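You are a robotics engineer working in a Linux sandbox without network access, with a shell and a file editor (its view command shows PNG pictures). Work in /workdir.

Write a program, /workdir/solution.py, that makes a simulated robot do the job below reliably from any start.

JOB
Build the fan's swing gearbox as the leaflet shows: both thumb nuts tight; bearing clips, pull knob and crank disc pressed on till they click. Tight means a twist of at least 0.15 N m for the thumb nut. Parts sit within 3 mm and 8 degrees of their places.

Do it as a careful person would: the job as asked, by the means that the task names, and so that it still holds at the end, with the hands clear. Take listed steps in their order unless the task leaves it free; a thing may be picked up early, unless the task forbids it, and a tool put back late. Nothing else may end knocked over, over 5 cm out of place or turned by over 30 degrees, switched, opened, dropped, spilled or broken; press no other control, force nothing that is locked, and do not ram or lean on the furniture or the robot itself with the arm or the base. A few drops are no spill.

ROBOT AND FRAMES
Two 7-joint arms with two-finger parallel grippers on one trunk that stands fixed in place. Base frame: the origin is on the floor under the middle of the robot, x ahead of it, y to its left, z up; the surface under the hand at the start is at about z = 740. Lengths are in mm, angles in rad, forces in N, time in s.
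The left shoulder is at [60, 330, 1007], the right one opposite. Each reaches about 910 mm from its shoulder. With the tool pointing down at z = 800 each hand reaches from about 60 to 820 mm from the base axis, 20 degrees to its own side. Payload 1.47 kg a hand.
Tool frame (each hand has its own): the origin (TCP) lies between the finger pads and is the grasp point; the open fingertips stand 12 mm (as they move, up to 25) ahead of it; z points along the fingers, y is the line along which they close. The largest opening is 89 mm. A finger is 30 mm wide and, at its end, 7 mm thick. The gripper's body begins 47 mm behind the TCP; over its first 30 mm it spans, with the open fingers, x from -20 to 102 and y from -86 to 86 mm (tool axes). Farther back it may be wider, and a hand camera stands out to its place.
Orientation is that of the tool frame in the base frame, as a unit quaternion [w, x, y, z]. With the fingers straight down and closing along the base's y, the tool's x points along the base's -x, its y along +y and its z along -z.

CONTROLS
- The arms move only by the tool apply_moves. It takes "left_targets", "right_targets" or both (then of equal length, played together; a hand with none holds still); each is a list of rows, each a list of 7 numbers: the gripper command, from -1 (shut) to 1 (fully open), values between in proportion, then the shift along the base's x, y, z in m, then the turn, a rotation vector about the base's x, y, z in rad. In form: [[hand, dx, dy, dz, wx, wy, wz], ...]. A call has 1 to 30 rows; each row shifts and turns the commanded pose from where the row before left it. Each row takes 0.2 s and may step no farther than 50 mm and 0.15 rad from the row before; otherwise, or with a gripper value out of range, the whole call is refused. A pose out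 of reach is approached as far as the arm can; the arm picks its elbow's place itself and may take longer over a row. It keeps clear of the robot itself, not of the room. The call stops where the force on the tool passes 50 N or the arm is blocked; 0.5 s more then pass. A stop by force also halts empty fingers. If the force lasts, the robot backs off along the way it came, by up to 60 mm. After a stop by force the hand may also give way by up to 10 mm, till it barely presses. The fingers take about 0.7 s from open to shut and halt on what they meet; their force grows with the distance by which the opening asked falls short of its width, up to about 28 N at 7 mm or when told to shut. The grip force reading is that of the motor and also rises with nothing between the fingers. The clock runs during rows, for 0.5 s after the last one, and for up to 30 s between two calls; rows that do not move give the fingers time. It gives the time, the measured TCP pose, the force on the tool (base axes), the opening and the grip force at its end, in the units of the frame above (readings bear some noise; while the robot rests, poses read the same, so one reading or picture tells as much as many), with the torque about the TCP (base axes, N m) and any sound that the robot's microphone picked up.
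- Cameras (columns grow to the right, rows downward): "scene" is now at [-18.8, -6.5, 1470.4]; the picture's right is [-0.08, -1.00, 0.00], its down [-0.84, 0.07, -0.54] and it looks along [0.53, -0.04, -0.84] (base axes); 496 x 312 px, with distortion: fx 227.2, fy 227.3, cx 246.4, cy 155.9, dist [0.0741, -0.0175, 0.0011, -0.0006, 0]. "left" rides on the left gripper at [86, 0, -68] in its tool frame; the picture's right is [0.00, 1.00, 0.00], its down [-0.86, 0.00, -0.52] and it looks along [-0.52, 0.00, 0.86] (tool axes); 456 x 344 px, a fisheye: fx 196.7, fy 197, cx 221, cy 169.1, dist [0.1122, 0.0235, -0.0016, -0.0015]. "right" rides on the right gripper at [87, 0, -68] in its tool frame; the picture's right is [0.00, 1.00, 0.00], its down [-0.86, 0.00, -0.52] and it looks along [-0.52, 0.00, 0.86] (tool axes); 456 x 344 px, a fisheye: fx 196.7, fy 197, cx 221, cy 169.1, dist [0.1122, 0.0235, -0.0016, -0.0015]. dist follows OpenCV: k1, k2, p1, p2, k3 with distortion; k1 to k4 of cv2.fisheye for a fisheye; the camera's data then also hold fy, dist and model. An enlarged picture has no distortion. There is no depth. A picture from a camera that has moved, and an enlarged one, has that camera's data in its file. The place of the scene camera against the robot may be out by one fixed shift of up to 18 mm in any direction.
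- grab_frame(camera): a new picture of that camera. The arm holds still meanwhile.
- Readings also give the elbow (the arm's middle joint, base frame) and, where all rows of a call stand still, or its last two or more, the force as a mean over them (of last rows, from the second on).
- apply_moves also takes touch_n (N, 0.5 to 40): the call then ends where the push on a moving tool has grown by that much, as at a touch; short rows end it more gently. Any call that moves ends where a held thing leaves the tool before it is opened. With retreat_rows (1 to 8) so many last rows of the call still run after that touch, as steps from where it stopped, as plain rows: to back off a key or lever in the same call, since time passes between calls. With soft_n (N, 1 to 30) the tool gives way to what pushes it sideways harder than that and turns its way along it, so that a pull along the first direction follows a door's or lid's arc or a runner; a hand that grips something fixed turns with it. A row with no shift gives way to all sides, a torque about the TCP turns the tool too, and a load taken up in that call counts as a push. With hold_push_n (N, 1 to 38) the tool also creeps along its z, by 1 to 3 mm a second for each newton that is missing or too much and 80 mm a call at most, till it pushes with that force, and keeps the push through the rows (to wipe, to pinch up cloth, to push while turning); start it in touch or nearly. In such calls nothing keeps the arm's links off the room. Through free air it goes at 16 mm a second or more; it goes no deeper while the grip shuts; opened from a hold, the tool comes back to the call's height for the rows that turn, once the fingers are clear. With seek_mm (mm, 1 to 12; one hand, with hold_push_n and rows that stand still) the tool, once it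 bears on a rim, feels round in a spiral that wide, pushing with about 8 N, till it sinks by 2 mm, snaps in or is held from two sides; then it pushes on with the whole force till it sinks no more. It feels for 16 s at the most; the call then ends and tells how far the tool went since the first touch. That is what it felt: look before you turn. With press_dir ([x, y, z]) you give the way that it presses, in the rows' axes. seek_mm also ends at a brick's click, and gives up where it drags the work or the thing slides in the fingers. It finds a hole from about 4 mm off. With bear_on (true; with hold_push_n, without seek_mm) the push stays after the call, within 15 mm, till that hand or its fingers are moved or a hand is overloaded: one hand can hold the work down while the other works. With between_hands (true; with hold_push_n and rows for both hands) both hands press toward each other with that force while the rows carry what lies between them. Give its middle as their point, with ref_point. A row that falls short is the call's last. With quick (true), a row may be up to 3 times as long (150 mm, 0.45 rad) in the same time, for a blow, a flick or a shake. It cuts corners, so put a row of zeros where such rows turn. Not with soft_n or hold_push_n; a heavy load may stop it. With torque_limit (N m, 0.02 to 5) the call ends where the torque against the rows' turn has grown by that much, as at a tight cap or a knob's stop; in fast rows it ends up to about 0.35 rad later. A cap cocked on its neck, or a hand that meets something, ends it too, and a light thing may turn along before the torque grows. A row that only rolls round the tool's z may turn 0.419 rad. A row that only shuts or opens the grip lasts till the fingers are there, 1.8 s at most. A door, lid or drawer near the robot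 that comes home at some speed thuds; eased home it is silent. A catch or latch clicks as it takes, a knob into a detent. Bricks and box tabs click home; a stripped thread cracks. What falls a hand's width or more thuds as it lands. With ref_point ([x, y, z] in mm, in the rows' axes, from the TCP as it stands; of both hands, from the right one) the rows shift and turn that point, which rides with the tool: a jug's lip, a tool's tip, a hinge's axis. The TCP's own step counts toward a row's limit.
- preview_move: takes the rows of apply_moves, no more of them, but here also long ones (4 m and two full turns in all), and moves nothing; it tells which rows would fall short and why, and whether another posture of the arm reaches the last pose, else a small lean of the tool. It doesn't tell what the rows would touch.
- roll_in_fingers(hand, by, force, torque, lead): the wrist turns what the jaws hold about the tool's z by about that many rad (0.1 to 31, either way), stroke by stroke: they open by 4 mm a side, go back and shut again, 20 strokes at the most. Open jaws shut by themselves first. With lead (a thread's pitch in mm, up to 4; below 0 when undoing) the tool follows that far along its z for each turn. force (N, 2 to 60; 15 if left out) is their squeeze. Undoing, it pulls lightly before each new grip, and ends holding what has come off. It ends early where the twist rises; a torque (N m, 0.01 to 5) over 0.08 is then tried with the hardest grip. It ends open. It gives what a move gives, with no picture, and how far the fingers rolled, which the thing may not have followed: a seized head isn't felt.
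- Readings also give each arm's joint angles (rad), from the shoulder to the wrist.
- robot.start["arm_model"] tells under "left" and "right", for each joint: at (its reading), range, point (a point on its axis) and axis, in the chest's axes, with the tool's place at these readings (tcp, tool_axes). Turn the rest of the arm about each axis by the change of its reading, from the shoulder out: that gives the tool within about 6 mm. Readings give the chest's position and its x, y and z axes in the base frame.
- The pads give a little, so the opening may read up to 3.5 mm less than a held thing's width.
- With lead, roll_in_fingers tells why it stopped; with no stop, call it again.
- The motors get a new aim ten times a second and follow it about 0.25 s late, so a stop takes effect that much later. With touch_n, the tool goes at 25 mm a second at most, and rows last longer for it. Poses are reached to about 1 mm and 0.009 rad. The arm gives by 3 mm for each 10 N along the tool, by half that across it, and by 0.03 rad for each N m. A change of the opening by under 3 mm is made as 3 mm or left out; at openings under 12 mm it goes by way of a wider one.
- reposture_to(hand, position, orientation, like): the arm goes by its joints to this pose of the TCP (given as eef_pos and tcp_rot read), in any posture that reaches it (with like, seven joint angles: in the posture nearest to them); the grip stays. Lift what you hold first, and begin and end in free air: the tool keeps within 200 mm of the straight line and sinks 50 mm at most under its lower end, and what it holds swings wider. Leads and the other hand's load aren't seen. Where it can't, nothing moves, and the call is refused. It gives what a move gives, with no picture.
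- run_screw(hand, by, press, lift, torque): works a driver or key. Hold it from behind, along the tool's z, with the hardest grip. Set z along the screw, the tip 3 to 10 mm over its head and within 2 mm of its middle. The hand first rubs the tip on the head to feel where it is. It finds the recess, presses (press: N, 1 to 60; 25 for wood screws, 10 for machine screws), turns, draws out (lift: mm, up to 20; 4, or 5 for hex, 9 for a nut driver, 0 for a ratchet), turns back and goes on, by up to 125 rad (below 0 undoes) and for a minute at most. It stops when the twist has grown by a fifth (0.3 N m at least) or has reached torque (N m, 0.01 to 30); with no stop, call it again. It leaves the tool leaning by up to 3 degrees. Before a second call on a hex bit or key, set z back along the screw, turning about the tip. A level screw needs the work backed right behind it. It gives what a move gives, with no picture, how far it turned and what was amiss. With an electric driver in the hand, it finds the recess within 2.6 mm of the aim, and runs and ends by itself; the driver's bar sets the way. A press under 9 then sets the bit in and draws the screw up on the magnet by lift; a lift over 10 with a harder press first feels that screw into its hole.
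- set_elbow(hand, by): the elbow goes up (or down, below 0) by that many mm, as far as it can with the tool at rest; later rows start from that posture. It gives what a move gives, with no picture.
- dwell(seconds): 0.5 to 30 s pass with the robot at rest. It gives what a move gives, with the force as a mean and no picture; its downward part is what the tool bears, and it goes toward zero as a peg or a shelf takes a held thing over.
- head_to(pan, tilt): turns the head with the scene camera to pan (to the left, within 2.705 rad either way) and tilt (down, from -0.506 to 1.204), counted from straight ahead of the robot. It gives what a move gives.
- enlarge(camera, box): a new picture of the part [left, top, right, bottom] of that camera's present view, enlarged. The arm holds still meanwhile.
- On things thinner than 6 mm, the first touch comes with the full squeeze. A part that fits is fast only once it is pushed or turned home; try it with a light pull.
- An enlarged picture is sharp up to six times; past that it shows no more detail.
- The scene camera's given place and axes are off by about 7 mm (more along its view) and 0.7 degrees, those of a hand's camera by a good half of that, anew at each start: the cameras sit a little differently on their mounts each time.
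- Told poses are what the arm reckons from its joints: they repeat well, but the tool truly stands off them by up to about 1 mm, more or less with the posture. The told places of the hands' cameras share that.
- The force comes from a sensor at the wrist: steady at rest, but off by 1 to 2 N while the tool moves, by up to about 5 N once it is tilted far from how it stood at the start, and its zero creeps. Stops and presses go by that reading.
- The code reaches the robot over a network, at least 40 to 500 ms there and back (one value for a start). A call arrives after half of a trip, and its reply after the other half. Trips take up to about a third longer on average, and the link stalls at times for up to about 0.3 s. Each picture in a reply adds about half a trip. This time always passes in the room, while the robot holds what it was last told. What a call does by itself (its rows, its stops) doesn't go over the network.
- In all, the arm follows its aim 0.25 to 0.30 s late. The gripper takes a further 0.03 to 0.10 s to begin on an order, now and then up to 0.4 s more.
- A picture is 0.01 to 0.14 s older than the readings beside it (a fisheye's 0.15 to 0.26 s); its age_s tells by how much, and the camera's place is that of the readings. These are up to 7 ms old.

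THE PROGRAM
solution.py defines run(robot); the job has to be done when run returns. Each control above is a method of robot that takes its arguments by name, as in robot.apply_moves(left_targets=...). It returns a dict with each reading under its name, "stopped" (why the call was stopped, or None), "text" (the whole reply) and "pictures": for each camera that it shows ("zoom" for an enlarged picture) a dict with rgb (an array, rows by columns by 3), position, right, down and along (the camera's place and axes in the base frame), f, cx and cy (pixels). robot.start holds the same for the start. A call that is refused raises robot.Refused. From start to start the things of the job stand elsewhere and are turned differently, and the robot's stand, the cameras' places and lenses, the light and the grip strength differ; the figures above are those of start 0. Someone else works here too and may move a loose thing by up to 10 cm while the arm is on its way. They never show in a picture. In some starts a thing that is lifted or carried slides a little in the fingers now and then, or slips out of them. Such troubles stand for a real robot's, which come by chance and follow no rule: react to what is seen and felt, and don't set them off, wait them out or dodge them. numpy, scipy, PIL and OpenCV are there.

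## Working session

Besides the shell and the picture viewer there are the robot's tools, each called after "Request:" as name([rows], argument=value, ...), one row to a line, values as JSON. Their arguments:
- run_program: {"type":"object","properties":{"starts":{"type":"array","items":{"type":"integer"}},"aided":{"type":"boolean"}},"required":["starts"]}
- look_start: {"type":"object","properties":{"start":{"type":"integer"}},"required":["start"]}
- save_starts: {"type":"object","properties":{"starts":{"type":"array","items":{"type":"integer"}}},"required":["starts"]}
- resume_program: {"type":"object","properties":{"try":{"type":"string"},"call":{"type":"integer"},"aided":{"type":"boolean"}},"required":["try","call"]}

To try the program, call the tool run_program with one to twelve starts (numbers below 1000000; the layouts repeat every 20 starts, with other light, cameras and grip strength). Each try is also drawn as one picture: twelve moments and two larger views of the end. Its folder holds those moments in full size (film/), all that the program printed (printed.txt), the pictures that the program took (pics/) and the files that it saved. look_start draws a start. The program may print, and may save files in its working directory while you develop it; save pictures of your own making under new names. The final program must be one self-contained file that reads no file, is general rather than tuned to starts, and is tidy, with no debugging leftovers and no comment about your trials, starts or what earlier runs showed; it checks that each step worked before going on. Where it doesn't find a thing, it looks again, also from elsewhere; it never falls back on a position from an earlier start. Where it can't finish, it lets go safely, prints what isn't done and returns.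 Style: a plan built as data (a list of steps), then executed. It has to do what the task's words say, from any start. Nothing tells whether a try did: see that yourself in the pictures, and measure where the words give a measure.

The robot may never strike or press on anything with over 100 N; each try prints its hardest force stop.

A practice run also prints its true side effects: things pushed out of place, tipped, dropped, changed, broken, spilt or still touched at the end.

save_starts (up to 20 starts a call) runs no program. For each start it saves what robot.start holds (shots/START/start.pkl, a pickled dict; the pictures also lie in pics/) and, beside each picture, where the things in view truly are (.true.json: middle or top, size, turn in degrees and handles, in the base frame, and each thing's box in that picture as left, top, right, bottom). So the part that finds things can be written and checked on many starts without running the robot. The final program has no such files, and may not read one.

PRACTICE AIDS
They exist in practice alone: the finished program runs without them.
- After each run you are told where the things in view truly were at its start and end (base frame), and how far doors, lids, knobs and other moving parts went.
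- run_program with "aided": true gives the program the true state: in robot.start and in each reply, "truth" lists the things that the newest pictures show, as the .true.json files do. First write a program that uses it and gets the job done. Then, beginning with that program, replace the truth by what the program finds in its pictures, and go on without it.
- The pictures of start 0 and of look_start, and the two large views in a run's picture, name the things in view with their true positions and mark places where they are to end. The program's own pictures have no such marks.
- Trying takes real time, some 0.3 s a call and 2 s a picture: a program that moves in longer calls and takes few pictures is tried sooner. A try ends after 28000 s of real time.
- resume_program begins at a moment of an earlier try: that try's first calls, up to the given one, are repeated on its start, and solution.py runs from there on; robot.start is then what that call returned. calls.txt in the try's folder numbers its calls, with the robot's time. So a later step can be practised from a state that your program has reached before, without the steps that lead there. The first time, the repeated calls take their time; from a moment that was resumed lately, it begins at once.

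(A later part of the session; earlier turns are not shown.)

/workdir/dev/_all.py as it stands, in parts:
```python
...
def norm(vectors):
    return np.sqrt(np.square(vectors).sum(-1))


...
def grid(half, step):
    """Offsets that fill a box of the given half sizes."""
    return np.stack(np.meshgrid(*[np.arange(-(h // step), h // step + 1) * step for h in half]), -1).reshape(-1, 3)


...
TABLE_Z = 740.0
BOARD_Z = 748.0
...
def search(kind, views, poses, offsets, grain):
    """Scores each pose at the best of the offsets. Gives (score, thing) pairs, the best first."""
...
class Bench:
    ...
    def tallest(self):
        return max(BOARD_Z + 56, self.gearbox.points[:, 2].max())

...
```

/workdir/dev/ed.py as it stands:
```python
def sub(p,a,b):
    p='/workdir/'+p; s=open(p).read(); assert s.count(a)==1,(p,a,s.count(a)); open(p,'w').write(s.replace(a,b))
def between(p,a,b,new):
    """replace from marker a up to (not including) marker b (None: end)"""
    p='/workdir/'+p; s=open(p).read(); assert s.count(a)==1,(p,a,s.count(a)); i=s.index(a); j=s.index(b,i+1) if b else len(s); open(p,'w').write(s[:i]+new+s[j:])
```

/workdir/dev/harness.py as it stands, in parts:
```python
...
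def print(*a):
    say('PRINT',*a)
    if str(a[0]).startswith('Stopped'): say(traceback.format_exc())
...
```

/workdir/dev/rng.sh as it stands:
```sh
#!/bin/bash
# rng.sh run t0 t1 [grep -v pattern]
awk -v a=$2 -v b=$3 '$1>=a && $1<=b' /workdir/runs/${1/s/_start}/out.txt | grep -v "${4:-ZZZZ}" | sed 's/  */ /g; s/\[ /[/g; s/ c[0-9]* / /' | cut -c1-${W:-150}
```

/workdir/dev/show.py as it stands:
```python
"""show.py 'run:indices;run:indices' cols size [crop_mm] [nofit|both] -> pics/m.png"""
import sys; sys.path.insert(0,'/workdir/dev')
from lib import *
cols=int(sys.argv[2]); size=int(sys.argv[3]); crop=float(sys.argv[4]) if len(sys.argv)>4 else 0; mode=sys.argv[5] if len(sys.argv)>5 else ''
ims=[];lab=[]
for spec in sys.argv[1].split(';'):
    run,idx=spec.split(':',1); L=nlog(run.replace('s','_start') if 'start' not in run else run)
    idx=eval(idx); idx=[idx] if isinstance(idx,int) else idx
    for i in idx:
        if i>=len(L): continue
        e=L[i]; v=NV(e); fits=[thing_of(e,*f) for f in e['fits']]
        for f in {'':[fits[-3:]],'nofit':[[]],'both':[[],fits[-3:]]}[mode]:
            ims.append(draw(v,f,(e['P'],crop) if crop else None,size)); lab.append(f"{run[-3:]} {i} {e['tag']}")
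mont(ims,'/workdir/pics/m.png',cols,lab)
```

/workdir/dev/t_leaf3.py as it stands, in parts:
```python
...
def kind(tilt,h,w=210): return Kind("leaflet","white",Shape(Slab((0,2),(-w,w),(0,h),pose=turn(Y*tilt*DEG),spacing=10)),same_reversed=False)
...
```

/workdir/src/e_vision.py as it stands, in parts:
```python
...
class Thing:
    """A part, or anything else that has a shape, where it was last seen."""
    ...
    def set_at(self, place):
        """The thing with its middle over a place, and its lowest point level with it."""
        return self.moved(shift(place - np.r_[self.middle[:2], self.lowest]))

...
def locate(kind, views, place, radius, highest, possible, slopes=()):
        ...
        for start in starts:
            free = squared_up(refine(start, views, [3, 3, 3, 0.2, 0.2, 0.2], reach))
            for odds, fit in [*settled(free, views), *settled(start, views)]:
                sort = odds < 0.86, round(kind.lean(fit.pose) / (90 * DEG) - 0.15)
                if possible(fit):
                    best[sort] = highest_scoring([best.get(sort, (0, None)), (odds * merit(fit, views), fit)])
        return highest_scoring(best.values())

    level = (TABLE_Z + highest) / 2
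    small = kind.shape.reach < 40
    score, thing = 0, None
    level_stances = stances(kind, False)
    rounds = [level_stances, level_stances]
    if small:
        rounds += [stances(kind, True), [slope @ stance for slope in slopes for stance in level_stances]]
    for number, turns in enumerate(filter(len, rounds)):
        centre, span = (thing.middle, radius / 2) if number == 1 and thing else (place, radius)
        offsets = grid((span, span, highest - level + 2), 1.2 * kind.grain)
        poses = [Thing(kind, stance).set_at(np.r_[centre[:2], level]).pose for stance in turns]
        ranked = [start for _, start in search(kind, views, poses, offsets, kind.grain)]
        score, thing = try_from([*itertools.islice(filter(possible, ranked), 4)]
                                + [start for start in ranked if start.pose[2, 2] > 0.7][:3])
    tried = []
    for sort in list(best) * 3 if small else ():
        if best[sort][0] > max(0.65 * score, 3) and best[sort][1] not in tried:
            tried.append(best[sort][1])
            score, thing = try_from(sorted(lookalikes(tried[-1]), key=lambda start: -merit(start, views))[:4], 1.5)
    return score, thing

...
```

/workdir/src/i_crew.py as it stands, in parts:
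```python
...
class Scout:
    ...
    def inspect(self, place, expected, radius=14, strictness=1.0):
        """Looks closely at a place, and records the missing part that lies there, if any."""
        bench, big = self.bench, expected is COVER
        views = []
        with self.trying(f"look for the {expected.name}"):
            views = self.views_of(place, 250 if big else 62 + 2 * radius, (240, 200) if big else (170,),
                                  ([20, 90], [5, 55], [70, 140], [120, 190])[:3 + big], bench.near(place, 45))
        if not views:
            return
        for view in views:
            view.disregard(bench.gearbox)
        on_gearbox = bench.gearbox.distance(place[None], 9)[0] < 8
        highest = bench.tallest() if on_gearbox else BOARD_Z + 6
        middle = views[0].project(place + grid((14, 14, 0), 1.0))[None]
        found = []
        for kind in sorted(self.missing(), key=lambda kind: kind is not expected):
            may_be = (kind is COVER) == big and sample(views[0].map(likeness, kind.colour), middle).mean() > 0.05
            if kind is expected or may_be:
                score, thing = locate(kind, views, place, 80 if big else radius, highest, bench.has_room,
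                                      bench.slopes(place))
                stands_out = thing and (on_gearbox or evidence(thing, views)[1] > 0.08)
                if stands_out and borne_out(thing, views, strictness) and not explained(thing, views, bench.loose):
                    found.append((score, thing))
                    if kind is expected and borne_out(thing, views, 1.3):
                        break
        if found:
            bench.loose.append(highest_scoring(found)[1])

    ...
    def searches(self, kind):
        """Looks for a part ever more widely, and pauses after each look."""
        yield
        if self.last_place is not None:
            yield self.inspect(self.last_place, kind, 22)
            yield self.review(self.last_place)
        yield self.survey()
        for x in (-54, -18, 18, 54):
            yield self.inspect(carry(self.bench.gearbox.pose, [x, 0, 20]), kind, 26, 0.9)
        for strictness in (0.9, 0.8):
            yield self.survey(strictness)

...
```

```bash
cd /workdir && cat src/j_fit.py
```

```text
# ---------------------------------------------------------------- fitting the parts

@dataclass(eq=False)
class Seat:
    """Where a part belongs in the case's frame.

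    Counted up from there, the part meets its counterpart at mouth, is surely in it below catch, and stays at proud
    until it is pressed or screwed home; the fingers may have to let go of it drop above that. It goes in from play
    off, along the case and across it (0: from anywhere); on a firm counterpart it may be rubbed round rub times as
    far. It counts as seated within the tolerance and the skew.
    """
    kind: Kind
    place: tuple
    mouth: float
    catch: float
    proud: float = 0.0
    drop: float = 0.0
    yaw: float = 0.0
    play: tuple = (1.6, 1.6)
    rub: float = 0.0
    tolerance: float = 2.5
    skew: float = 7 * DEG

    def pose(self, height):
        return shift(np.array(self.place) + Z * height) @ turn(Z * self.yaw)


class Fitter(Scout):
    """Carries out the steps of the job."""

    def __init__(self, robot):
        super().__init__(robot)
        self.failed_picks = []
        self.early_touches = 0
        self.unchecked = None

    def fit(self, seat):
        """Puts a part in its seat, by way of a free spot on the board if it has to be turned over first."""
        bench = self.bench
        for _ in range(6):
            if self.hand.load:
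                self.insert(seat)
            if self.unchecked is seat:
                self.measure(seat)
            if seat in bench.fitted:
                return
            thing = self.find(seat.kind)
            if self.sits(thing, seat):
                bench.forget(thing)
                bench.record(seat, thing)
                return
            grasp = choose_grasp(bench, self.hands, thing, self.seat_goals(seat), self.failed_picks)
            detour = Grasp()
            if grasp.cost > 7:
                detour = choose_grasp(bench, self.hands, thing, resting_goals(bench, seat.kind, thing.middle),
                                      self.failed_picks, grasp.cost - 4 * bool(grasp.hand))
            if detour.hand:
                self.pick(thing, detour)
                self.set_down()
            elif grasp.hand:
                self.pick(thing, grasp)
            else:
                bench.forget(thing)
                self.last_place = thing.middle
                raise Setback(f"there is no way to grip the {seat.kind.name}")
        raise Setback(f"the {seat.kind.name} does not come to lie so that it can be fitted")

    def seated(self, seat, height=0.0):
        """A seat's part as it would be at a height over its place."""
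        return Thing(seat.kind, self.bench.gearbox.pose @ seat.pose(height))

    def seat_goals(self, seat):
        poses = seat.kind.equivalents(self.seated(seat, seat.proud + seat.drop).pose)
        return poses, np.zeros(len(poses))

    def sits(self, thing, seat):
        """Whether a part is in a seat, pressed or screwed home or not."""
        home = self.seated(seat)
        miss = thing.middle - home.middle
        return (norm(miss[:2]) < seat.tolerance and -2 < miss[2] < seat.proud + 2
                and seat.kind.misfit(thing.pose, home.pose) < seat.skew)

    def pick(self, thing, grasp):
        hand = grasp.hand
        self.use(hand)
        hand.open_to(grasp.opening)
        thing.pose = grasp.part
        tool = thing.pose @ grasp.hold
        self.failed_picks.append(tool)
        self.spot(thing, thing.middle, tool)
        way_out = unit(Z - tool[:3, 1] * tool[2, 1])
        tips = carry(tool, finger_shape(grasp.opening).points)[:, 2].min()
        over = shift(way_out * (thing.points[:, 2].max() + 4 - tips))
        self.lower_to(over @ thing.pose @ grasp.hold)
        self.glance(thing)
        self.bench.forget(thing)
        tool = thing.pose @ grasp.hold
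        if hand.feel_to(tool):
            if gap_between(hand.pose, tool) > 2:
                raise Setback(f"the fingers met something on their way to the {thing.kind.name}")
            hand.follow([shift(Z * 1.2) @ hand.aim])
        hand.open_to(max(grasp.width - 7, 0))
        if not -3.5 < hand.opening - grasp.width < 1.5:
            hand.open_to(grasp.opening)
            raise Setback(f"the fingers did not shut on the {thing.kind.name}")
        hand.load = Thing(thing.kind, inverse(grasp.hold))
        hand.load = hand.load.moved(shift((carry(inverse(hand.pose), thing.middle) - hand.load.middle) * [1, 0, 1]))
        hand.follow(line(hand.aim, shift(way_out * 15) @ hand.aim, 4))
        self.rise()
        self.check_load()
        self.failed_picks.pop()

    def lower_to(self, tool):
        """Goes over a pose and comes down to it by feel."""
        self.travel(self.raised(tool))
        if gap_between(self.hand.aim, tool) > 0.1 and self.hand.feel_to(tool, stride=5):
            raise Setback("something is in the way of the hand")

    def check_load(self):
        """Measures how the part lies in the fingers, where it may have slid."""
        hand = self.hand
        held = hand.load.moved(hand.pose)
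        view = hand.look(held.middle, 2 * held.kind.shape.reach + 25, self.bench.near(held.middle, 45))
        seen = in_fingers(held, view, hand.pose @ shift(Z * (tip_reach(hand.opening) - 5)))
        hand.load = seen.moved(inverse(hand.pose))

    def release(self):
        hand = self.hand
        self.last_place = hand.load.moved(hand.pose).middle
        hand.load = None
        hand.open_to(hand.opening + RELEASE_GAP)
        hand.follow(line(hand.aim, shift(Z * 10) @ hand.aim, 5))
        self.rise()

    def set_down(self):
        """Puts the held part on a free spot of the board, upright if it can, and looks how it has come to lie.

        A part that touches down too early time and again is taken to have slid in the fingers.
        """
        hand, kind = self.hand, self.hand.load.kind
        goal = choose_goal(self.bench, hand, resting_goals(self.bench, kind, hand.pose[:3, 3]))
        self.last_place = goal[:3, 3]
        self.lower_to(shift(Z * 25) @ goal @ inverse(hand.load.pose))
        self.check_load()
        hand.feel_to(shift(-Z * 3) @ goal @ inverse(hand.load.pose), touch=2, stride=2)
        if hand.load.moved(hand.pose).lowest > BOARD_Z + 5.5 + 9 * self.early_touches:
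            self.early_touches += 1
            raise Setback(f"something lies where the {kind.name} was to be put down")
        self.early_touches = 0
        self.release()
        self.inspect(self.last_place, kind)

    def insert(self, seat):
        """Brings the held part over its seat and lowers it by feel, trying round about if it meets the rim."""
        hand, gearbox = self.hand, self.bench.gearbox
        goal = choose_goal(self.bench, hand, self.seat_goals(seat))
        home = shift(-Z * (seat.proud + seat.drop)) @ inverse(gearbox.pose) @ goal

        def tool(height):
            return gearbox.pose @ shift(Z * height) @ home @ inverse(hand.load.pose)

        def height():
            return hand.pose[2, 3] - tool(0)[2, 3]
        self.spot(gearbox, carry(gearbox.pose, seat.place), tool(0))
        self.travel(self.raised(tool(seat.mouth + 5)))
        self.check_load()
        self.lower_to(tool(seat.mouth + 5))
        self.glance(gearbox, strictness=1.7)
        self.check_load()
        lowest = seat.proud + seat.drop
        nudges = np.unique(grid((4, 4, 0), 1) * [*seat.play, 0], axis=0) @ gearbox.pose[:3, :3].T
        for nudge in map(shift, sorted(nudges, key=lambda way: norm(way) + 0.3 * abs(way @ hand.pose[:3, 1]))[:13]):
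            clear = shift(Z * max(seat.mouth + 3.5 - height(), 0)) @ hand.aim
            hand.follow([clear] + line(clear, nudge @ tool(seat.mouth + 2.5), 5) + [nudge @ tool(seat.mouth + 2.5)])
            hand.feel_to(nudge @ tool(lowest - 2.5), stride=2.5)
            if seat.rub and height() > max(seat.mouth - 3, seat.catch):
                self.rub(seat)
                hand.feel_to(shift(Z * (lowest - 2.5 - height())) @ hand.aim, stride=2.5)
            for twist in np.array([0, 0.05, -0.1, 0.075]) * (seat.kind.round_about is Z):
                if lowest + 1.5 < height() < seat.mouth - 3:
                    axis = carry(hand.aim, hand.load.middle)
                    eased = with_point_at(turn(Z * twist), axis, axis + hand.force * [0.15, 0.15, 0]) @ hand.aim
                    hand.follow([shift(Z) @ eased] * 2)
                    hand.feel_to(shift(Z * (lowest - 1.5 - height())) @ eased, touch=5, stride=2.5)
            if height() < seat.catch:
                self.bench.record(seat, self.seated(seat, seat.proud))
                self.unchecked = seat
                return self.release()
        raise Setback(f"the {seat.kind.name} does not go into its seat")

    def rub(self, seat):
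        """Moves the load round on the rim that it has met, bearing down lightly."""
        hand = self.hand
        angles = np.linspace(0.3, 4 * np.pi, 44)
        ways = np.c_[np.cos(angles), np.sin(angles), 0 * angles] * ramp(angles, -2, 7)[:, None] * [*seat.play, 0]
        ways = seat.rub * ways @ self.bench.gearbox.pose[:3, :3].T
        pressed = shift(-Z * 1.5) @ hand.aim
        hand.follow([pressed] + [shift(way) @ pressed for way in ways] + [pressed])

    def measure(self, seat):
        """Looks whether a part is in its seat, and records how it sits there."""
        bench = self.bench
        self.unchecked = seat
        self.last_place = self.seated(seat).middle
        views = self.views_of(self.last_place, 190 if seat.kind is COVER else 110, (150, 180), ([50, 120],))
        guesses = []
        for part in (None, self.seated(seat)):
            bench.record(seat, part)
            guesses.append(track(bench.gearbox, views, 6, (1, 1, 0.1, 0, 0, 0.03)))
        gearbox = max(guesses, key=lambda guess: evidence(guess, views)[0])
        if not borne_out(gearbox, views, 0.75):
            raise Setback("the gearbox is not where it was")
        bench.gearbox.pose = gearbox.pose
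        bench.record(seat, None)
        self.unchecked = None
        for view in views:
            view.screens.append(bench.gearbox)
        fits = [refine(self.seated(seat, height), views, [0.5, 0.5, 1, 0.03, 0.03, 0.05], 2)
                for height in np.arange(0, seat.proud + 1, 2)]
        seen = turned_to_pin(max(fits, key=lambda fit: evidence(fit, views)[0]), views)
        edges, colour, _ = evidence(seen, views)
        coloured = seat.kind.colour not in ("grey", "white", "black")
        if not self.sits(seen, seat) or edges < 0.3 or (coloured and colour < 0.3):
            raise Setback(f"the {seat.kind.name} is not in its seat")
        bench.record(seat, seen)

    def height_in(self, seat):
        """How far a fitted part was last seen to be over its final place."""
        return self.bench.fitted[seat].pose[2, 3] - seat.place[2]

    def reach_over(self, seat, tips, opening):
        """Brings the fingertips, pointing down, to a height over a seat."""
        bench, balls = self.bench, hand_balls(opening)
        hold = shift(Z * (tips + tip_reach(opening))) @ attitude(0)
        targets = bench.gearbox.pose @ seat.pose(0) @ SPINS, np.zeros(len(SPINS))
        rated = []
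        for hand in self.hands:
            change = np.array([hand is not self.hand], float)
            rated.append((*rate_holds(bench, hand, targets, hold[None], change, balls, COST_LIMIT, 0), hand))
        cost, poses, hand = min(rated, key=lambda choice: choice[0][0])
        if cost[0] > COST_LIMIT:
            raise Setback(f"no hand gets at the {seat.kind.name}")
        local = inverse(bench.gearbox.pose) @ poses[0] @ hold
        self.use(hand)
        hand.open_to(opening)
        self.spot(bench.gearbox, carry(bench.gearbox.pose, seat.place), bench.gearbox.pose @ local)
        self.travel(self.raised(bench.gearbox.pose @ local))
        self.glance(bench.gearbox)
        self.lower_to(bench.gearbox.pose @ local)

    def clicked(self):
        return any("snap" in sound for sound in self.sounds)

    def press(self, seat, face, opening=0.0):
        """Presses a part home with the fingertips on its face, harder and harder till it clicks."""
        self.fit(seat)
        if not self.clicked():
            self.reach_over(seat, face + seat.proud + 4, opening)
            hand = self.hand
            at_rest = hand.force
            if hand.feel_to(shift(-Z * 8) @ hand.aim, stride=2):
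                touching = hand.aim
                for wanted in (10, 17, 24, 30, 36, 40, 42, 42):
                    hand.follow([shift((hand.force - at_rest - Z * wanted) * [0.15, 0.15, 0.3]) @ hand.aim] * 3)
                    if self.clicked() or hand.pose[2, 3] < touching[2, 3] - 5:
                        break
                hand.follow(line(hand.aim, touching, 6) + [shift(Z * 4) @ touching])
            self.rise()
        if not self.clicked():
            self.bench.record(seat, None)
            raise Setback(f"the {seat.kind.name} did not click")
        self.bench.record(seat, self.seated(seat))
        self.sounds.clear()

    def screw_down(self, seat):
        """Spins a nut down its stud, to a little short of the cover."""
        self.fit(seat)
        height = self.height_in(seat)
        if height > 2.7:
            self.reach_over(seat, height + 3, 31)
            for _ in range(2):
                if self.hand.spin(np.pi * min(height - 0.8, 5.6) / NUT_PITCH, NUT_PITCH):
                    break
            self.rise()
            self.measure(seat)
        if self.height_in(seat) > 2.7:
            raise Setback(f"the {seat.kind.name} is not down yet")

    def tighten(self, seat):
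        """Turns a nut on, slowly lest the case turn along, till it bears more than the twist that counts as tight."""
        self.screw_down(seat)
        self.reach_over(seat, 4, 31)
        tight_strokes = 0
        for _ in range(12):
            twist = self.hand.wring(WELL_TIGHT)
            tight_strokes += twist > TIGHT
            if twist > WELL_TIGHT or tight_strokes == 3:
                break
        self.rise()
        self.measure(seat)
        if not tight_strokes:
            raise Setback(f"the {seat.kind.name} is not tight yet")

    def recover(self):
        """After a setback: gets the hand free, looks at what has changed, and puts down a badly held part."""
        hand, gearbox = self.hand, self.bench.gearbox
        before = gearbox.pose
        if hand.slipped:
            self.last_place, hand.slipped = carry(hand.pose, hand.slipped.middle), None
        self.rise()
        if self.last_place is not None:
            self.review(self.last_place)
        if gap_between(before, gearbox.pose) < 3:
            self.bench.record(self.unchecked, None)
            self.unchecked = None
            if hand.load:
                self.set_down()

    def stand_clear(self):
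        """Puts down whatever is still held, and parks the working hand."""
        for _ in range(3):
            with self.trying("stand clear"):
                if self.hand.load:
                    self.rise()
                    self.set_down()
                return self.travel(self.hand.parking)
```

```bash
cd /workdir && python3 dev/show.py '046s319:359,360,367,368' 4 380 80 both; grep -h "locate steel worm" runs/04[06]_start*/out.txt runs/03[679]_start*/out.txt | tr -s ' ' | grep "OK" | sed 's/.*ev \[ *//' | awk '{print $1,$2}' | sort -n | head -12 | tr '\n' ';'; sed -n 1,134p src/d_parts.py
```

```text
0.31 0.47;0.31 0.54;0.31 0.57;0.32 0.51;0.32 0.53;0.32 0.54;0.32 0.58;0.33 0.64;0.34 0.54;0.34 0.66;0.34 0.67;0.35 0.67;# ---------------------------------------------------------------- the parts, the bench and the gripper

TABLE_Z = 740.0
BOARD_Z = 748.0
BOARD_HALF = np.array([175.0, 390.0])
FULL_OPENING = 88.8

# Places along the case, from its middle; the worm's end is the negative one.
WORM_X, CLUTCH_X, IDLER_X, CRANK_X, STUD_X = -46.43, -25.44, -1.68, 25.35, 70.95
BEARING_Y = 19.0
NUT_PITCH = 1.0
TIGHT, WELL_TIGHT = 0.15, 0.205


class Grip:
    """Where a part is pinched: across the y axis of a frame in it, on a patch of its side."""

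    def __init__(self, width, zs, half_x=0.0, frame=np.eye(4)):
        self.width = width
        self.zs = zs
        self.half_x = half_x
        self.frame = frame


def endwise(length, half, zs=None):
    """The grip on both ends of a lying part, which serves to get it out of a tight place."""
    return Grip(length, zs or (-half, half), half, shift(Z * length / 2) @ turn(X * 90 * DEG))


@dataclass(eq=False)
class Kind:
    """A kind of part. Its z axis points up once it is fitted; ups are the axes that can point up at rest."""
    name: str
    colour: str
    shape: Shape
    grips: list = ()
    ups: tuple = (Z,)
    round_about: np.ndarray = None
    same_reversed: bool = True
    same_inverted: bool = False
    number: int = 1
    least_clarity: float = 0.78

    @property
    def grain(self):
        """The finest detail that counts while the part is searched for."""
        toothed = any(solid.rims[:, 6].any() for solid in self.shape.solids)
        return max(1.1 if toothed else 0.55, self.shape.reach / 40)

    @cached_property
    def symmetries(self):
        return [turn(Z * np.pi * a) @ with_point_at(turn(X * np.pi * b), self.shape.middle, self.shape.middle)
                for a in range(1 + self.same_reversed) for b in range(1 + self.same_inverted)]

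    def equivalents(self, pose):
        """Poses that cannot be told from the given one."""
        if self.round_about is not Z:
            return pose @ np.array(self.symmetries)
        return pose @ np.concatenate([end @ SPINS for end in self.symmetries[:1 + self.same_inverted]])

    def lean(self, pose):
        """How far the part is from standing as it will when fitted."""
        return np.arccos(np.clip(abs(pose[2, 2]) if self.same_inverted else pose[2, 2], -1, 1))

    def misfit(self, poses, other):
        """The angle between poses of the part and another one, as far as its symmetry lets it matter."""
        turns = [np.swapaxes(poses[..., :3, :3], -1, -2) @ (other @ same)[:3, :3] for same in self.symmetries]
        if self.round_about is None:
            cosines = (np.trace(turns, axis1=-2, axis2=-1) - 1) / 2
        else:
            cosines = turns @ self.round_about @ self.round_about
        return np.arccos(np.clip(cosines.max(0), -1, 1))


def bore(height):
    return [(0, 3.85), (0.6, 3.2), (height - 0.6, 3.2), (height, 3.85)]


def stepped(*steps):
    """The outline of stacked cylinders, each given as (top, radius)."""
    feet = [0] + [top for top, _ in steps]
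    return [point for foot, (top, radius) in zip(feet, steps) for point in ((foot, radius), (top, radius))]


def gear(*steps):
    return Shape(Lathe(stepped(*steps), [(0, 3.2), (steps[-1][0], 3.2)], [r for _, r in steps if r > 7]))


def axle(length):
    return Shape(Lathe([(0, 2), (1, 3), (length - 1, 3), (length, 2)]))


def mirrored(outline):
    return [(-z, radius) for z, radius in outline[::-1]] + outline


CASE = Kind("gear case", "grey", Shape(
    Slab((-80, 80), (-29.55, 29.55), (0, 6.1), 6),
    Slab((-61, 61), (-29.55, 29.55), (6.1, 14), 6, wall=3.15),
    *[Lathe([(6.1, 6.45), (36.7, 6.45), (36.7, 2.96), (52, 2.96), (53, 1.8)], pose=shift(X * x))
      for x in (-STUD_X, STUD_X)],
    *[Lathe([(6.1, 6.3), (9.67, 6.3)], [(6.1, 3.2), (9, 3.2), (9.67, 3.9)], pose=shift(X * x))
      for x in (CLUTCH_X, IDLER_X, CRANK_X)],
    *[Slab((a * 3.48, a * 5.85), (b * 15.6, b * 22.4), (6.1, 18.75), pose=shift(X * WORM_X))
      for a in (-1, 1) for b in (-1, 1)]), same_reversed=False, least_clarity=0.6)
WORM = Kind("steel worm", "grey", Shape(Lathe(
    mirrored([(11.5, 5), (11.5, 4.1), (14, 4.1), (14, 3), (22.9, 3), (23.5, 2.4)]),
    toothed=[5], pose=turn(X * 90 * DEG))),
    [Grip(47, (-2, 2), 2), Grip(10, (-0.5, 0.5), 8, turn(Z * 90 * DEG))], round_about=Y, least_clarity=0.54)
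CLIP = Kind("bearing clip", "brass", Shape(
    Slab((-4.35, 4.35), (-9.1, 9.1), (4.5, 11.7), spacing=1.2),
    *[Slab((-4.35, 4.35), (a * 6.5, a * 9.15), (0, 4.5), spacing=1.2) for a in (-1, 1)]),
    [Grip(18.6, (2, 11.8), 4.5), Grip(9, (4.5, 11.8), 6, turn(Z * 90 * DEG)), endwise(11.9, 4.3, (6.5, 9.1))],
    (Z, X, -Z, Y), number=2)
STEEL_AXLE = Kind("long steel axle", "grey", axle(54), [Grip(6, (36, 53)), Grip(6, (22, 32)), endwise(54, 1.8)],
                  (Z, X), Z, same_inverted=True, number=2, least_clarity=0.62)
BRASS_AXLE = Kind("short brass axle", "brass", axle(34), [Grip(6, (20, 33)), endwise(34, 1.8)], (Z, X), Z,
                  same_inverted=True)
WHEEL = Kind("white worm wheel", "white", gear((8, 15.6), (17, 7.2)),
             [Grip(31.2, (0, 8))], (Z, X, -Z), Z, least_clarity=0.72)
DOUBLE_GEAR = Kind("yellow double gear", "yellow", gear((8.8, 6.5), (15.8, 16.6), (23.8, 7.2)),
                   [Grip(33.2, (8.8, 15.8))], (Z, X, -Z), Z)
SPACER = Kind("gear spacer", "black", Shape(Lathe(stepped((16.8, 6.5)), bore(16.8))),
              [Grip(13, (6, 16.8)), endwise(16.8, 4.5)], (Z, X), Z, same_inverted=True, least_clarity=0.95)
RED_GEAR = Kind("large red gear", "red", gear((8, 19.5)), [Grip(39.2, (0, 8))], (Z, X), Z, same_inverted=True)
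SLEEVE = Kind("clutch sleeve", "green", Shape(Lathe(stepped((9, 8)), bore(9))),
              [Grip(16, (0, 9)), endwise(9, 5.5)], (Z, X), Z, same_inverted=True)
COVER = Kind("gear cover", "white", Shape(
    Slab((-80, 80), (-29.5, 29.5), (22.7, 26.7), 6),
    Slab((-61, 61), (-29.5, 29.5), (0, 24), 6, wall=3),
    *[Lathe([(26.69, r), (26.7, r)], pose=shift(X * x))
      for x, r in ((-STUD_X, 3.35), (CLUTCH_X, 3.6), (CRANK_X, 3.6), (STUD_X, 3.35))]),
    [Grip(59, (10, 26.7), 10)], (Z, -Z), least_clarity=0.95)
NUT = Kind("thumb nut", "brass", Shape(Lathe(stepped((3.8, 6.5), (12.8, 10.65)), bore(12.8))),
```

View /workdir/pics/m.png

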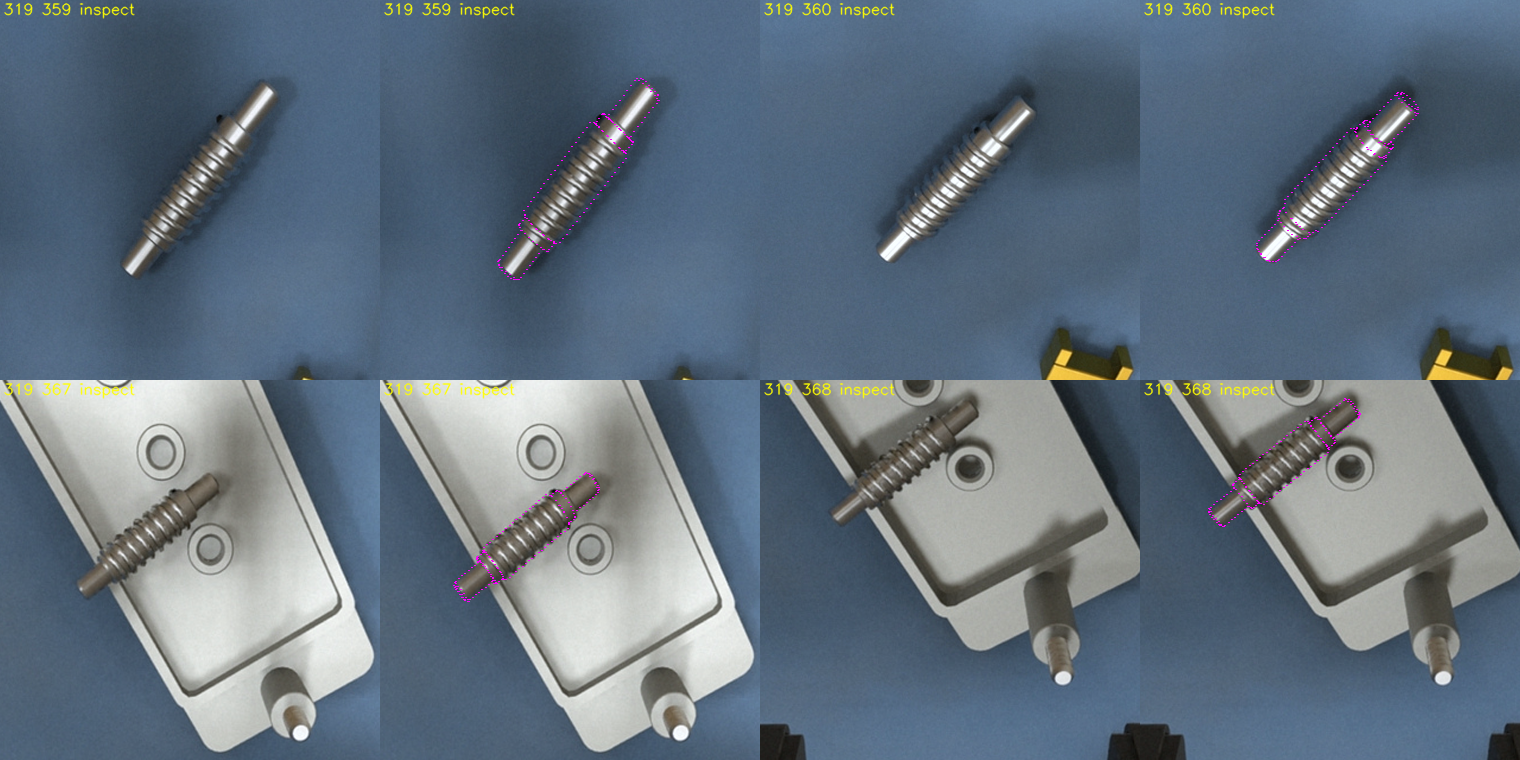

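```bash
cd /workdir && cat dev/t_insp.py | head -50; python3 - <<'E'
import re,glob,numpy as np
rows=[]
for f in sorted(glob.glob('runs/0[2-4]*_start*/out.txt')):
    run=f.split('/')[1]
    if int(run[:3])<29: continue
    case=None
    for l in open(f):
        l=re.sub(r'\s+',' ',l)
        m=re.search(r'(gearbox|gear case) at \[(.*?)\]',l)
        if m and 'track' in l or m and case is None: case=np.array(m[2].split(),float)
        m=re.search(r'v(\d+) locate (.*?) at \[(.*?)\] lean (\S+) .* err (\[.*?\]|\?) ev \[(.*?)\] merit (\S+) (\S+)',l)
        if m and case is not None:
            p=np.array(m[3].split(),float)
            if abs(p[0]-case[0])<38 and abs(p[1]-case[1])<88:
                err=np.linalg.norm(np.array(m[5][1:-1].split(),float)) if m[5]!='?' else -1
                rows.append((m[2],run,m[1],round(err,1),m[6],m[7],m[8],m[4]))
for r in sorted(rows): 
    if r[0].split()[-1] in('worm','axle','wheel','knob','spacer','disc'): print(*r)
E
```

```text
"""t_insp.py run:view:kind ...  - locate as inspect does it"""
import sys; sys.path.insert(0,'/workdir/dev')
from lib import *
ims=[];lab=[]
for spec in sys.argv[1:]:
    run,i,kn=spec.split(':'); run=run.replace('s','_start'); i=int(i); L=nlog(run); B=bench_of_run(run,L)
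    views=[NV(L[i-1]),NV(L[i])]; kind=[k for k in KINDS if kn in k.name][0]; e=L[i]
    g=[s for s in e['screens'] if s[0] in('gearbox','gear case')]
    if g: B.gearbox=thing_of(e,*g[0])
    for v in views: v.disregard(B.gearbox)
    t=min([t for v in views for t in v.truth if kn in t['name']],key=lambda t:norm(t['centre']-e['P']),default=dict(centre=e['P'],tilt=-1))
    highest = B.tallest() if B.gearbox.distance(e['P'][None], 9)[0] < 8 else BOARD_Z + 6
    t0=time.time(); sc,f=locate(kind,views,e['P'],80 if kind is COVER else (e['size']-62)/2,highest,B.has_room,B.slopes(e["P"]))
    if f is None: print(spec,None); continue
    print(spec,'->',round(sc,1),t['centre'],t['tilt'],'err',(f.middle-t['centre']).round(1),'lean %.0f'%(kind.lean(f.pose)/DEG),np.array(evidence(f,views)),'OK' if borne_out(f,views) else 'ok.9' if borne_out(f,views,.9) else 'no','%.0fs'%(time.time()-t0),flush=True)
    ims+=[draw(v,[f],None,280) for v in views]; lab+=[spec,'']
mont(ims,'/workdir/pics/m.png',6,lab)
crank disc 037_start244 446 0.5  0.81 0.75 418.01 14.8 OK 0
gear spacer 036_start221 63 351.6  0.31 0.29 196.35 0.6 no 79
gear spacer 037_start246 157 23.6  0.38 0.4 51.48 1.1 no 37
gear spacer 037_start246 203 73.6  0.32 0.36 136.95 1.0 no 90
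gear spacer 037_start246 207 1.1  0.79 0.5 125.05 6.1 OK 17
long steel axle 036_start224 119 23.7  0.46 0.5 235.29 4.1 OK 59
long steel axle 036_start224 148 29.1  0.53 0.55 243.93 5.5 OK 88
long steel axle 037_start241 154 7.6  0.61 0. 166.36 2.3 no 45
long steel axle 037_start241 212 23.4  0.48 0. 174.4  0.9 no 90
long steel axle 037_start241 214 8.1  0.69 0. 178.02 3.3 no 87
long steel axle 037_start241 216 21.8  0.44 0. 215.13 0.5 no 68
long steel axle 037_start243 139 1.0  0.77 0.27 92.34 4.5 OK 0
long steel axle 040_start303 1047 31.2  0.43 0. 103.39 0.3 no 90
long steel axle 040_start303 1049 24.7  0.47 0. 190.42 0.8 no 90
long steel axle 040_start303 1053 63.4  0.56 0. 178.94 1.8 no 90
long steel axle 040_start303 1197 22.2  0.45 0. 133.47 0.5 no 90
long steel axle 040_start303 186 19.9  0.4 0. 62.73 0.0 no 0
long steel axle 040_start303 188 46.1  0.58 0. 150.54 1.9 no 90
long steel axle 040_start303 190 29.4  0.47 0. 213.72 0.9 no 90
long steel axle 040_start303 192 63.3  0.54 0. 184.22 1.6 no 90
long steel axle 040_start303 332 25.0  0.49 0. 94.7  0.7 no 36
long steel axle 040_start303 334 37.4  0.82 0. 98.87 3.6 no 60
long steel axle 040_start303 749 37.5  0.43 0. 147.47 0.4 no 90
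long steel axle 040_start303 753 61.4  0.49 0. 139.81 0.9 no 70
long steel axle 040_start304 224 42.3  0.49 0. 173.99 1.0 no 88
long steel axle 040_start304 280 3.0  0.79 0. 179.42 4.5 OK 77
long steel axle 040_start304 290 1.1  0.84 0. 182.67 5.0 OK 83
long steel axle 040_start304 299 1.1  0.8 0. 173.69 4.5 OK 83
long steel axle 040_start304 308 1.5  0.82 0. 177.41 4.7 OK 83
long steel axle 040_start304 317 6.9  0.65 0. 99.08 2.1 no 64
long steel axle 040_start304 369 6.9  0.85 0. 118.35 4.3 no 90
long steel axle 040_start304 371 1.9  0.81 0. 185.48 4.7 OK 77
long steel axle 040_start304 380 2.0  0.83 0. 207.26 5.3 OK 84
pull knob 036_start227 219 243.9  0.25 0.77 185.74 2.8 no 90
pull knob 036_start227 253 365.9  0.36 0.54 145.28 2.5 no 90
pull knob 036_start227 255 329.4  0.25 0.55 139.31 1.3 no 90
pull knob 036_start227 257 294.7  0.84 0.88 63.77 6.0 OK 79
pull knob 036_start227 260 297.6  0.88 0.73 61.63 5.7 OK 87
pull knob 036_start227 263 301.1  0.68 0.71 37.55 3.3 OK 43
short brass axle 037_start241 126 1.6  0.81 0.96 150.39 9.2 OK 76
short brass axle 037_start242 112 0.2  0.79 0.5 124.01 6.5 OK 0
short brass axle 040_start304 160 2.3  0.75 0.95 167.54 9.3 OK 90
short brass axle 040_start304 165 2.6  0.82 0.96 172.3  10.3 OK 90
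steel worm 037_start240 67 5.4  0.44 0. 264.86 0.6 no 46
steel worm 046_start319 368 1.4  0.6 0.19 287.8  4.2 no 13
steel worm 046_start319 434 6.2  0.32 0.19 227.01 0.2 no 15
white worm wheel 037_start242 161 6.1  0.51 0. 259.74 1.7 no 90
white worm wheel 037_start242 209 0.8  0.66 0. 309.42 4.0 no 90
white worm wheel 037_start242 213 0.3  0.59 0. 331.21 2.9 no 90
white worm wheel 037_start242 251 24.6  0.4 0. 241.26 0.0 no 71
white worm wheel 037_start242 253 1.2  0.64 0. 304.94 3.7 no 90
white worm wheel 037_start242 255 45.3  0.42 0. 206.81 0.2 no 75
white worm wheel 037_start243 198 0.8  0.77 0. 254.23 5.0 OK 84
white worm wheel 037_start243 203 2.8  0.59 0.06 270.64 3.2 no 90
white worm wheel 037_start244 125 4.0  0.66 0. 289.41 3.9 no 90
white worm wheel 037_start244 169 2.1  0.74 0. 261.13 4.8 OK 90
white worm wheel 037_start244 173 1.5  0.52 0. 272.12 1.7 no 90
white worm wheel 037_start244 217 6.7  0.66 0. 250.8  3.5 no 90
```

```bash
cd /workdir && W=190 dev/rng.sh 046s319 3400 3450 'set_elbow\|then' | head; cd dev; python3 t_insp.py 046s319:432:worm 046s319:434:worm 046s319:436:worm; cat ../src/z_run.py ../src/y_plan.py
```

```text
3424 v434 locate steel worm at [622.6 -8. 763.3] lean 15 yaw -68.9 err [-1.4 6. 0.3] ev [0.32 0.19 227.01] merit 0.2 no 3.1s
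046s319:432:worm -> 0.2 [624.0, -14.0, 763.0] 17 err [-6.  14.7 14.3] lean 128 [  0.39   0.05 307.51] no 2s
046s319:434:worm -> 0.9 [624.0, -14.0, 763.0] 17 err [ 7.9 -2.3  0.6] lean 90 [  0.45   0.   282.04] no 2s
046s319:436:worm None
def carry_out(fitter, step, attempts=8):
    for attempt in range(attempts):
        if attempt:
            with fitter.trying("make a fresh start"):
                fitter.recover()
        with fitter.trying(step.words):
            return step.action(fitter, *step.arguments)
    raise CannotFinish(f"{attempts} attempts to {step.words} failed")


def run(robot):
    fitter = Fitter(robot)
    to_do = list(PLAN)
    try:
        fitter.get_ready()
        while to_do:
            carry_out(fitter, to_do[0])
            to_do.pop(0)
    except Exception as trouble:
        print(f"Stopped: {trouble}. Not done: {'; '.join(step.words for step in to_do)}.")
    if fitter.bench:
        fitter.stand_clear()
# ---------------------------------------------------------------- the job

WORM_SEAT = Seat(WORM, (WORM_X, 0, 13.6), mouth=8.2, catch=6.9, drop=5.5, rub=1.2)
CLIP_SEATS = [Seat(CLIP, (WORM_X, y, 14.25), mouth=4.5, catch=2.9, proud=1, yaw=90 * DEG,
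                   play=(0.5, 0), rub=4, tolerance=1.4) for y in (BEARING_Y, -BEARING_Y)]
AXLE_SEATS = [Seat(kind, (x, 0, 2), mouth=7.7, catch=2.2, rub=1.2)
              for kind, x in ((BRASS_AXLE, IDLER_X), (STEEL_AXLE, CLUTCH_X), (STEEL_AXLE, CRANK_X))]
WHEEL_SEAT = Seat(WHEEL, (CLUTCH_X, 0, 9.67), mouth=46.3, catch=40, drop=4)
DOUBLE_GEAR_SEAT = Seat(DOUBLE_GEAR, (IDLER_X, 0, 9.67), mouth=26.3, catch=20)
SPACER_SEAT = Seat(SPACER, (CRANK_X, 0, 9.67), mouth=46.3, catch=40)
RED_GEAR_SEAT = Seat(RED_GEAR, (CRANK_X, 0, 26.5), mouth=29.5, catch=23)
SLEEVE_SEAT = Seat(SLEEVE, (CLUTCH_X, 0, 26.67), mouth=29.3, catch=23)
COVER_SEAT = Seat(COVER, (0, 0, 14), mouth=19.3, catch=13, rub=2.3)
NUT_SEATS = [Seat(NUT, (x, 0, 40.7), mouth=12.3, catch=9.4, proud=6.5, rub=1.2) for x in (-STUD_X, STUD_X)]
KNOB_SEAT = Seat(KNOB, (CLUTCH_X, 0, 41), mouth=15, catch=9, proud=1, rub=1.2)
CRANK_SEAT = Seat(CRANK, (CRANK_X, 0, 41), mouth=15, catch=9, proud=1, rub=1.2, skew=4.5 * DEG)


@dataclass
class Step:
    words: str
    action: callable
    arguments: tuple


PLAN = [
    Step("lay the worm in its bearings", Fitter.fit, (WORM_SEAT,)),
    Step("put on the first bearing clip", Fitter.fit, (CLIP_SEATS[0],)),
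    Step("press the first bearing clip home", Fitter.press, (CLIP_SEATS[0], 11.8)),
    Step("put on the second bearing clip", Fitter.fit, (CLIP_SEATS[1],)),
    Step("press the second bearing clip home", Fitter.press, (CLIP_SEATS[1], 11.8)),
    Step("put in the brass axle", Fitter.fit, (AXLE_SEATS[0],)),
    Step("put in the first steel axle", Fitter.fit, (AXLE_SEATS[1],)),
    Step("put in the second steel axle", Fitter.fit, (AXLE_SEATS[2],)),
    Step("put on the worm wheel", Fitter.fit, (WHEEL_SEAT,)),
    Step("put on the double gear", Fitter.fit, (DOUBLE_GEAR_SEAT,)),
    Step("put on the spacer", Fitter.fit, (SPACER_SEAT,)),
    Step("put on the red gear", Fitter.fit, (RED_GEAR_SEAT,)),
    Step("put on the clutch sleeve", Fitter.fit, (SLEEVE_SEAT,)),
    Step("put on the cover", Fitter.fit, (COVER_SEAT,)),
    Step("put on the first thumb nut", Fitter.fit, (NUT_SEATS[0],)),
    Step("tighten the first thumb nut", Fitter.tighten, (NUT_SEATS[0],)),
    Step("put on the second thumb nut", Fitter.fit, (NUT_SEATS[1],)),
    Step("tighten the second thumb nut", Fitter.tighten, (NUT_SEATS[1],)),
    Step("put on the pull knob", Fitter.fit, (KNOB_SEAT,)),
    Step("press the pull knob home", Fitter.press, (KNOB_SEAT, 28.9)),
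    Step("put on the crank disc", Fitter.fit, (CRANK_SEAT,)),
    Step("press the crank disc home", Fitter.press, (CRANK_SEAT, 9.8, 13)),
]
```

View /workdir/pics/m.png

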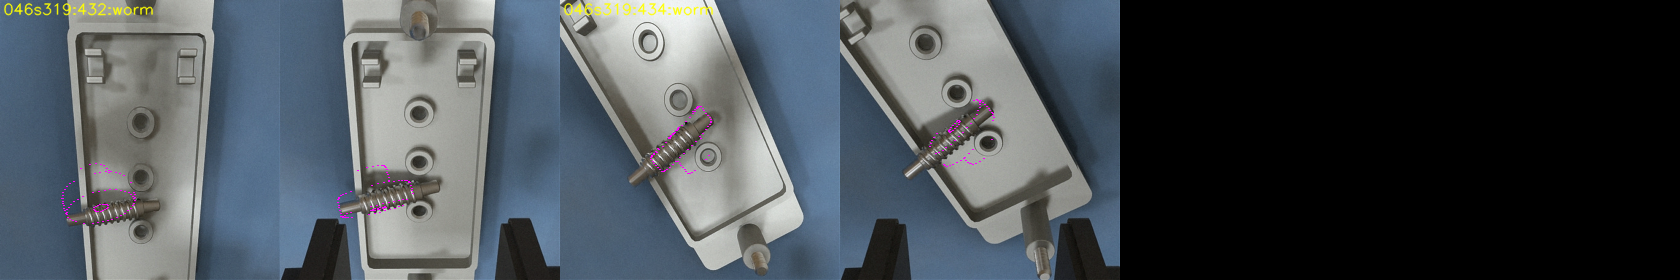

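```bash
cd /workdir && python3 - <<'E'
exec(open('/workdir/dev/ed.py').read())
sub('src/e_vision.py','''    level = (TABLE_Z + highest) / 2
    small''','''    small''')
sub('src/e_vision.py','''        offsets = grid((span, span, highest - level + 2), 1.2 * kind.grain)
        poses = [Thing(kind, stance).set_at(np.r_[centre[:2], level]).pose for stance in turns]
        ranked = [start for _, start in search(kind, views, poses, offsets, kind.grain)]
''','''        offsets, scored = grid((span, span, 9), 1.2 * kind.grain), []
        for level in np.arange(TABLE_Z + 7, highest, 14):
            poses = [Thing(kind, stance).set_at(np.r_[centre[:2], level]).pose for stance in turns]
            scored += search(kind, views, poses, offsets, kind.grain)
        ranked = [start for _, start in sorted(scored, key=lambda pair: -pair[0])]
''')
sub('src/i_crew.py','''        highest = bench.tallest() if on_gearbox else BOARD_Z + 6
''','''        highest, strictness = (bench.tallest(), 0.85 * strictness) if on_gearbox else (BOARD_Z + 6, strictness)
''')
sub('src/i_crew.py','[x, 0, 20]), kind, 26, 0.9)','[x, 0, 15]), kind, 26, 0.95)')
E
cd dev; sed -i "s/'ok.9' if borne_out(f,views,.9)/'ok.85' if borne_out(f,views,.85) else 'ok.81' if borne_out(f,views,.81)/" t_insp.py; python3 t_insp.py "046s319:368:steel worm" "046s319:432:steel worm" "046s319:434:steel worm" "046s319:436:steel worm" "037s240:67:steel worm" 037s242:161:wheel 037s242:213:wheel 037s242:251:wheel  037s244:125:wheel 037s244:217:wheel "037s241:154:steel axle" "037s241:214:steel axle"
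```

```text
046s319:368:steel worm -> 4.1 [624.0, -14.0, 763.0] 17 err [-0.5  0.6 -1.2] lean 13 [  0.59   0.19 294.21] ok.85 4s
046s319:432:steel worm None
046s319:434:steel worm -> 0.2 [624.0, -14.0, 763.0] 17 err [-1.3  5.9  0.5] lean 15 [  0.32   0.18 228.75] no 3s
046s319:436:steel worm None
037s240:67:steel worm -> 0.6 [488.0, -4.0, 762.0] 60 err [ 3.9 -0.6 -3.7] lean 45 [  0.44   0.   264.89] no 3s
037s242:161:wheel -> 1.8 [526.0, -40.0, 769.0] 90 err [ 0.4 -2.7 -5.4] lean 90 [  0.51   0.   262.17] no 3s
037s242:213:wheel -> 2.9 [526.0, -40.0, 769.0] 90 err [-0.3  0.   0.1] lean 90 [  0.59   0.   331.21] ok.81 2s
037s242:251:wheel None
037s244:125:wheel -> 2.7 [555.0, 24.0, 769.0] 90 err [ 2.8 -6.  -5.4] lean 90 [  0.55   0.   355.31] no 3s
037s244:217:wheel -> 4.6 [555.0, 24.0, 769.0] 90 err [-8.7 -1.9 -0.3] lean 90 [  0.72   0.   278.86] ok.85 6s
037s241:154:steel axle -> 4.6 [536.0, 75.0, 777.0] 0 err [-11.1  -1.  -17.8] lean 78 [  0.79   0.   195.32] OK 12s
037s241:214:steel axle -> 3.2 [536.0, 75.0, 777.0] 0 err [ -9.6  -1.3 -21.5] lean 90 [  0.67   0.   179.4 ] no 11s
```

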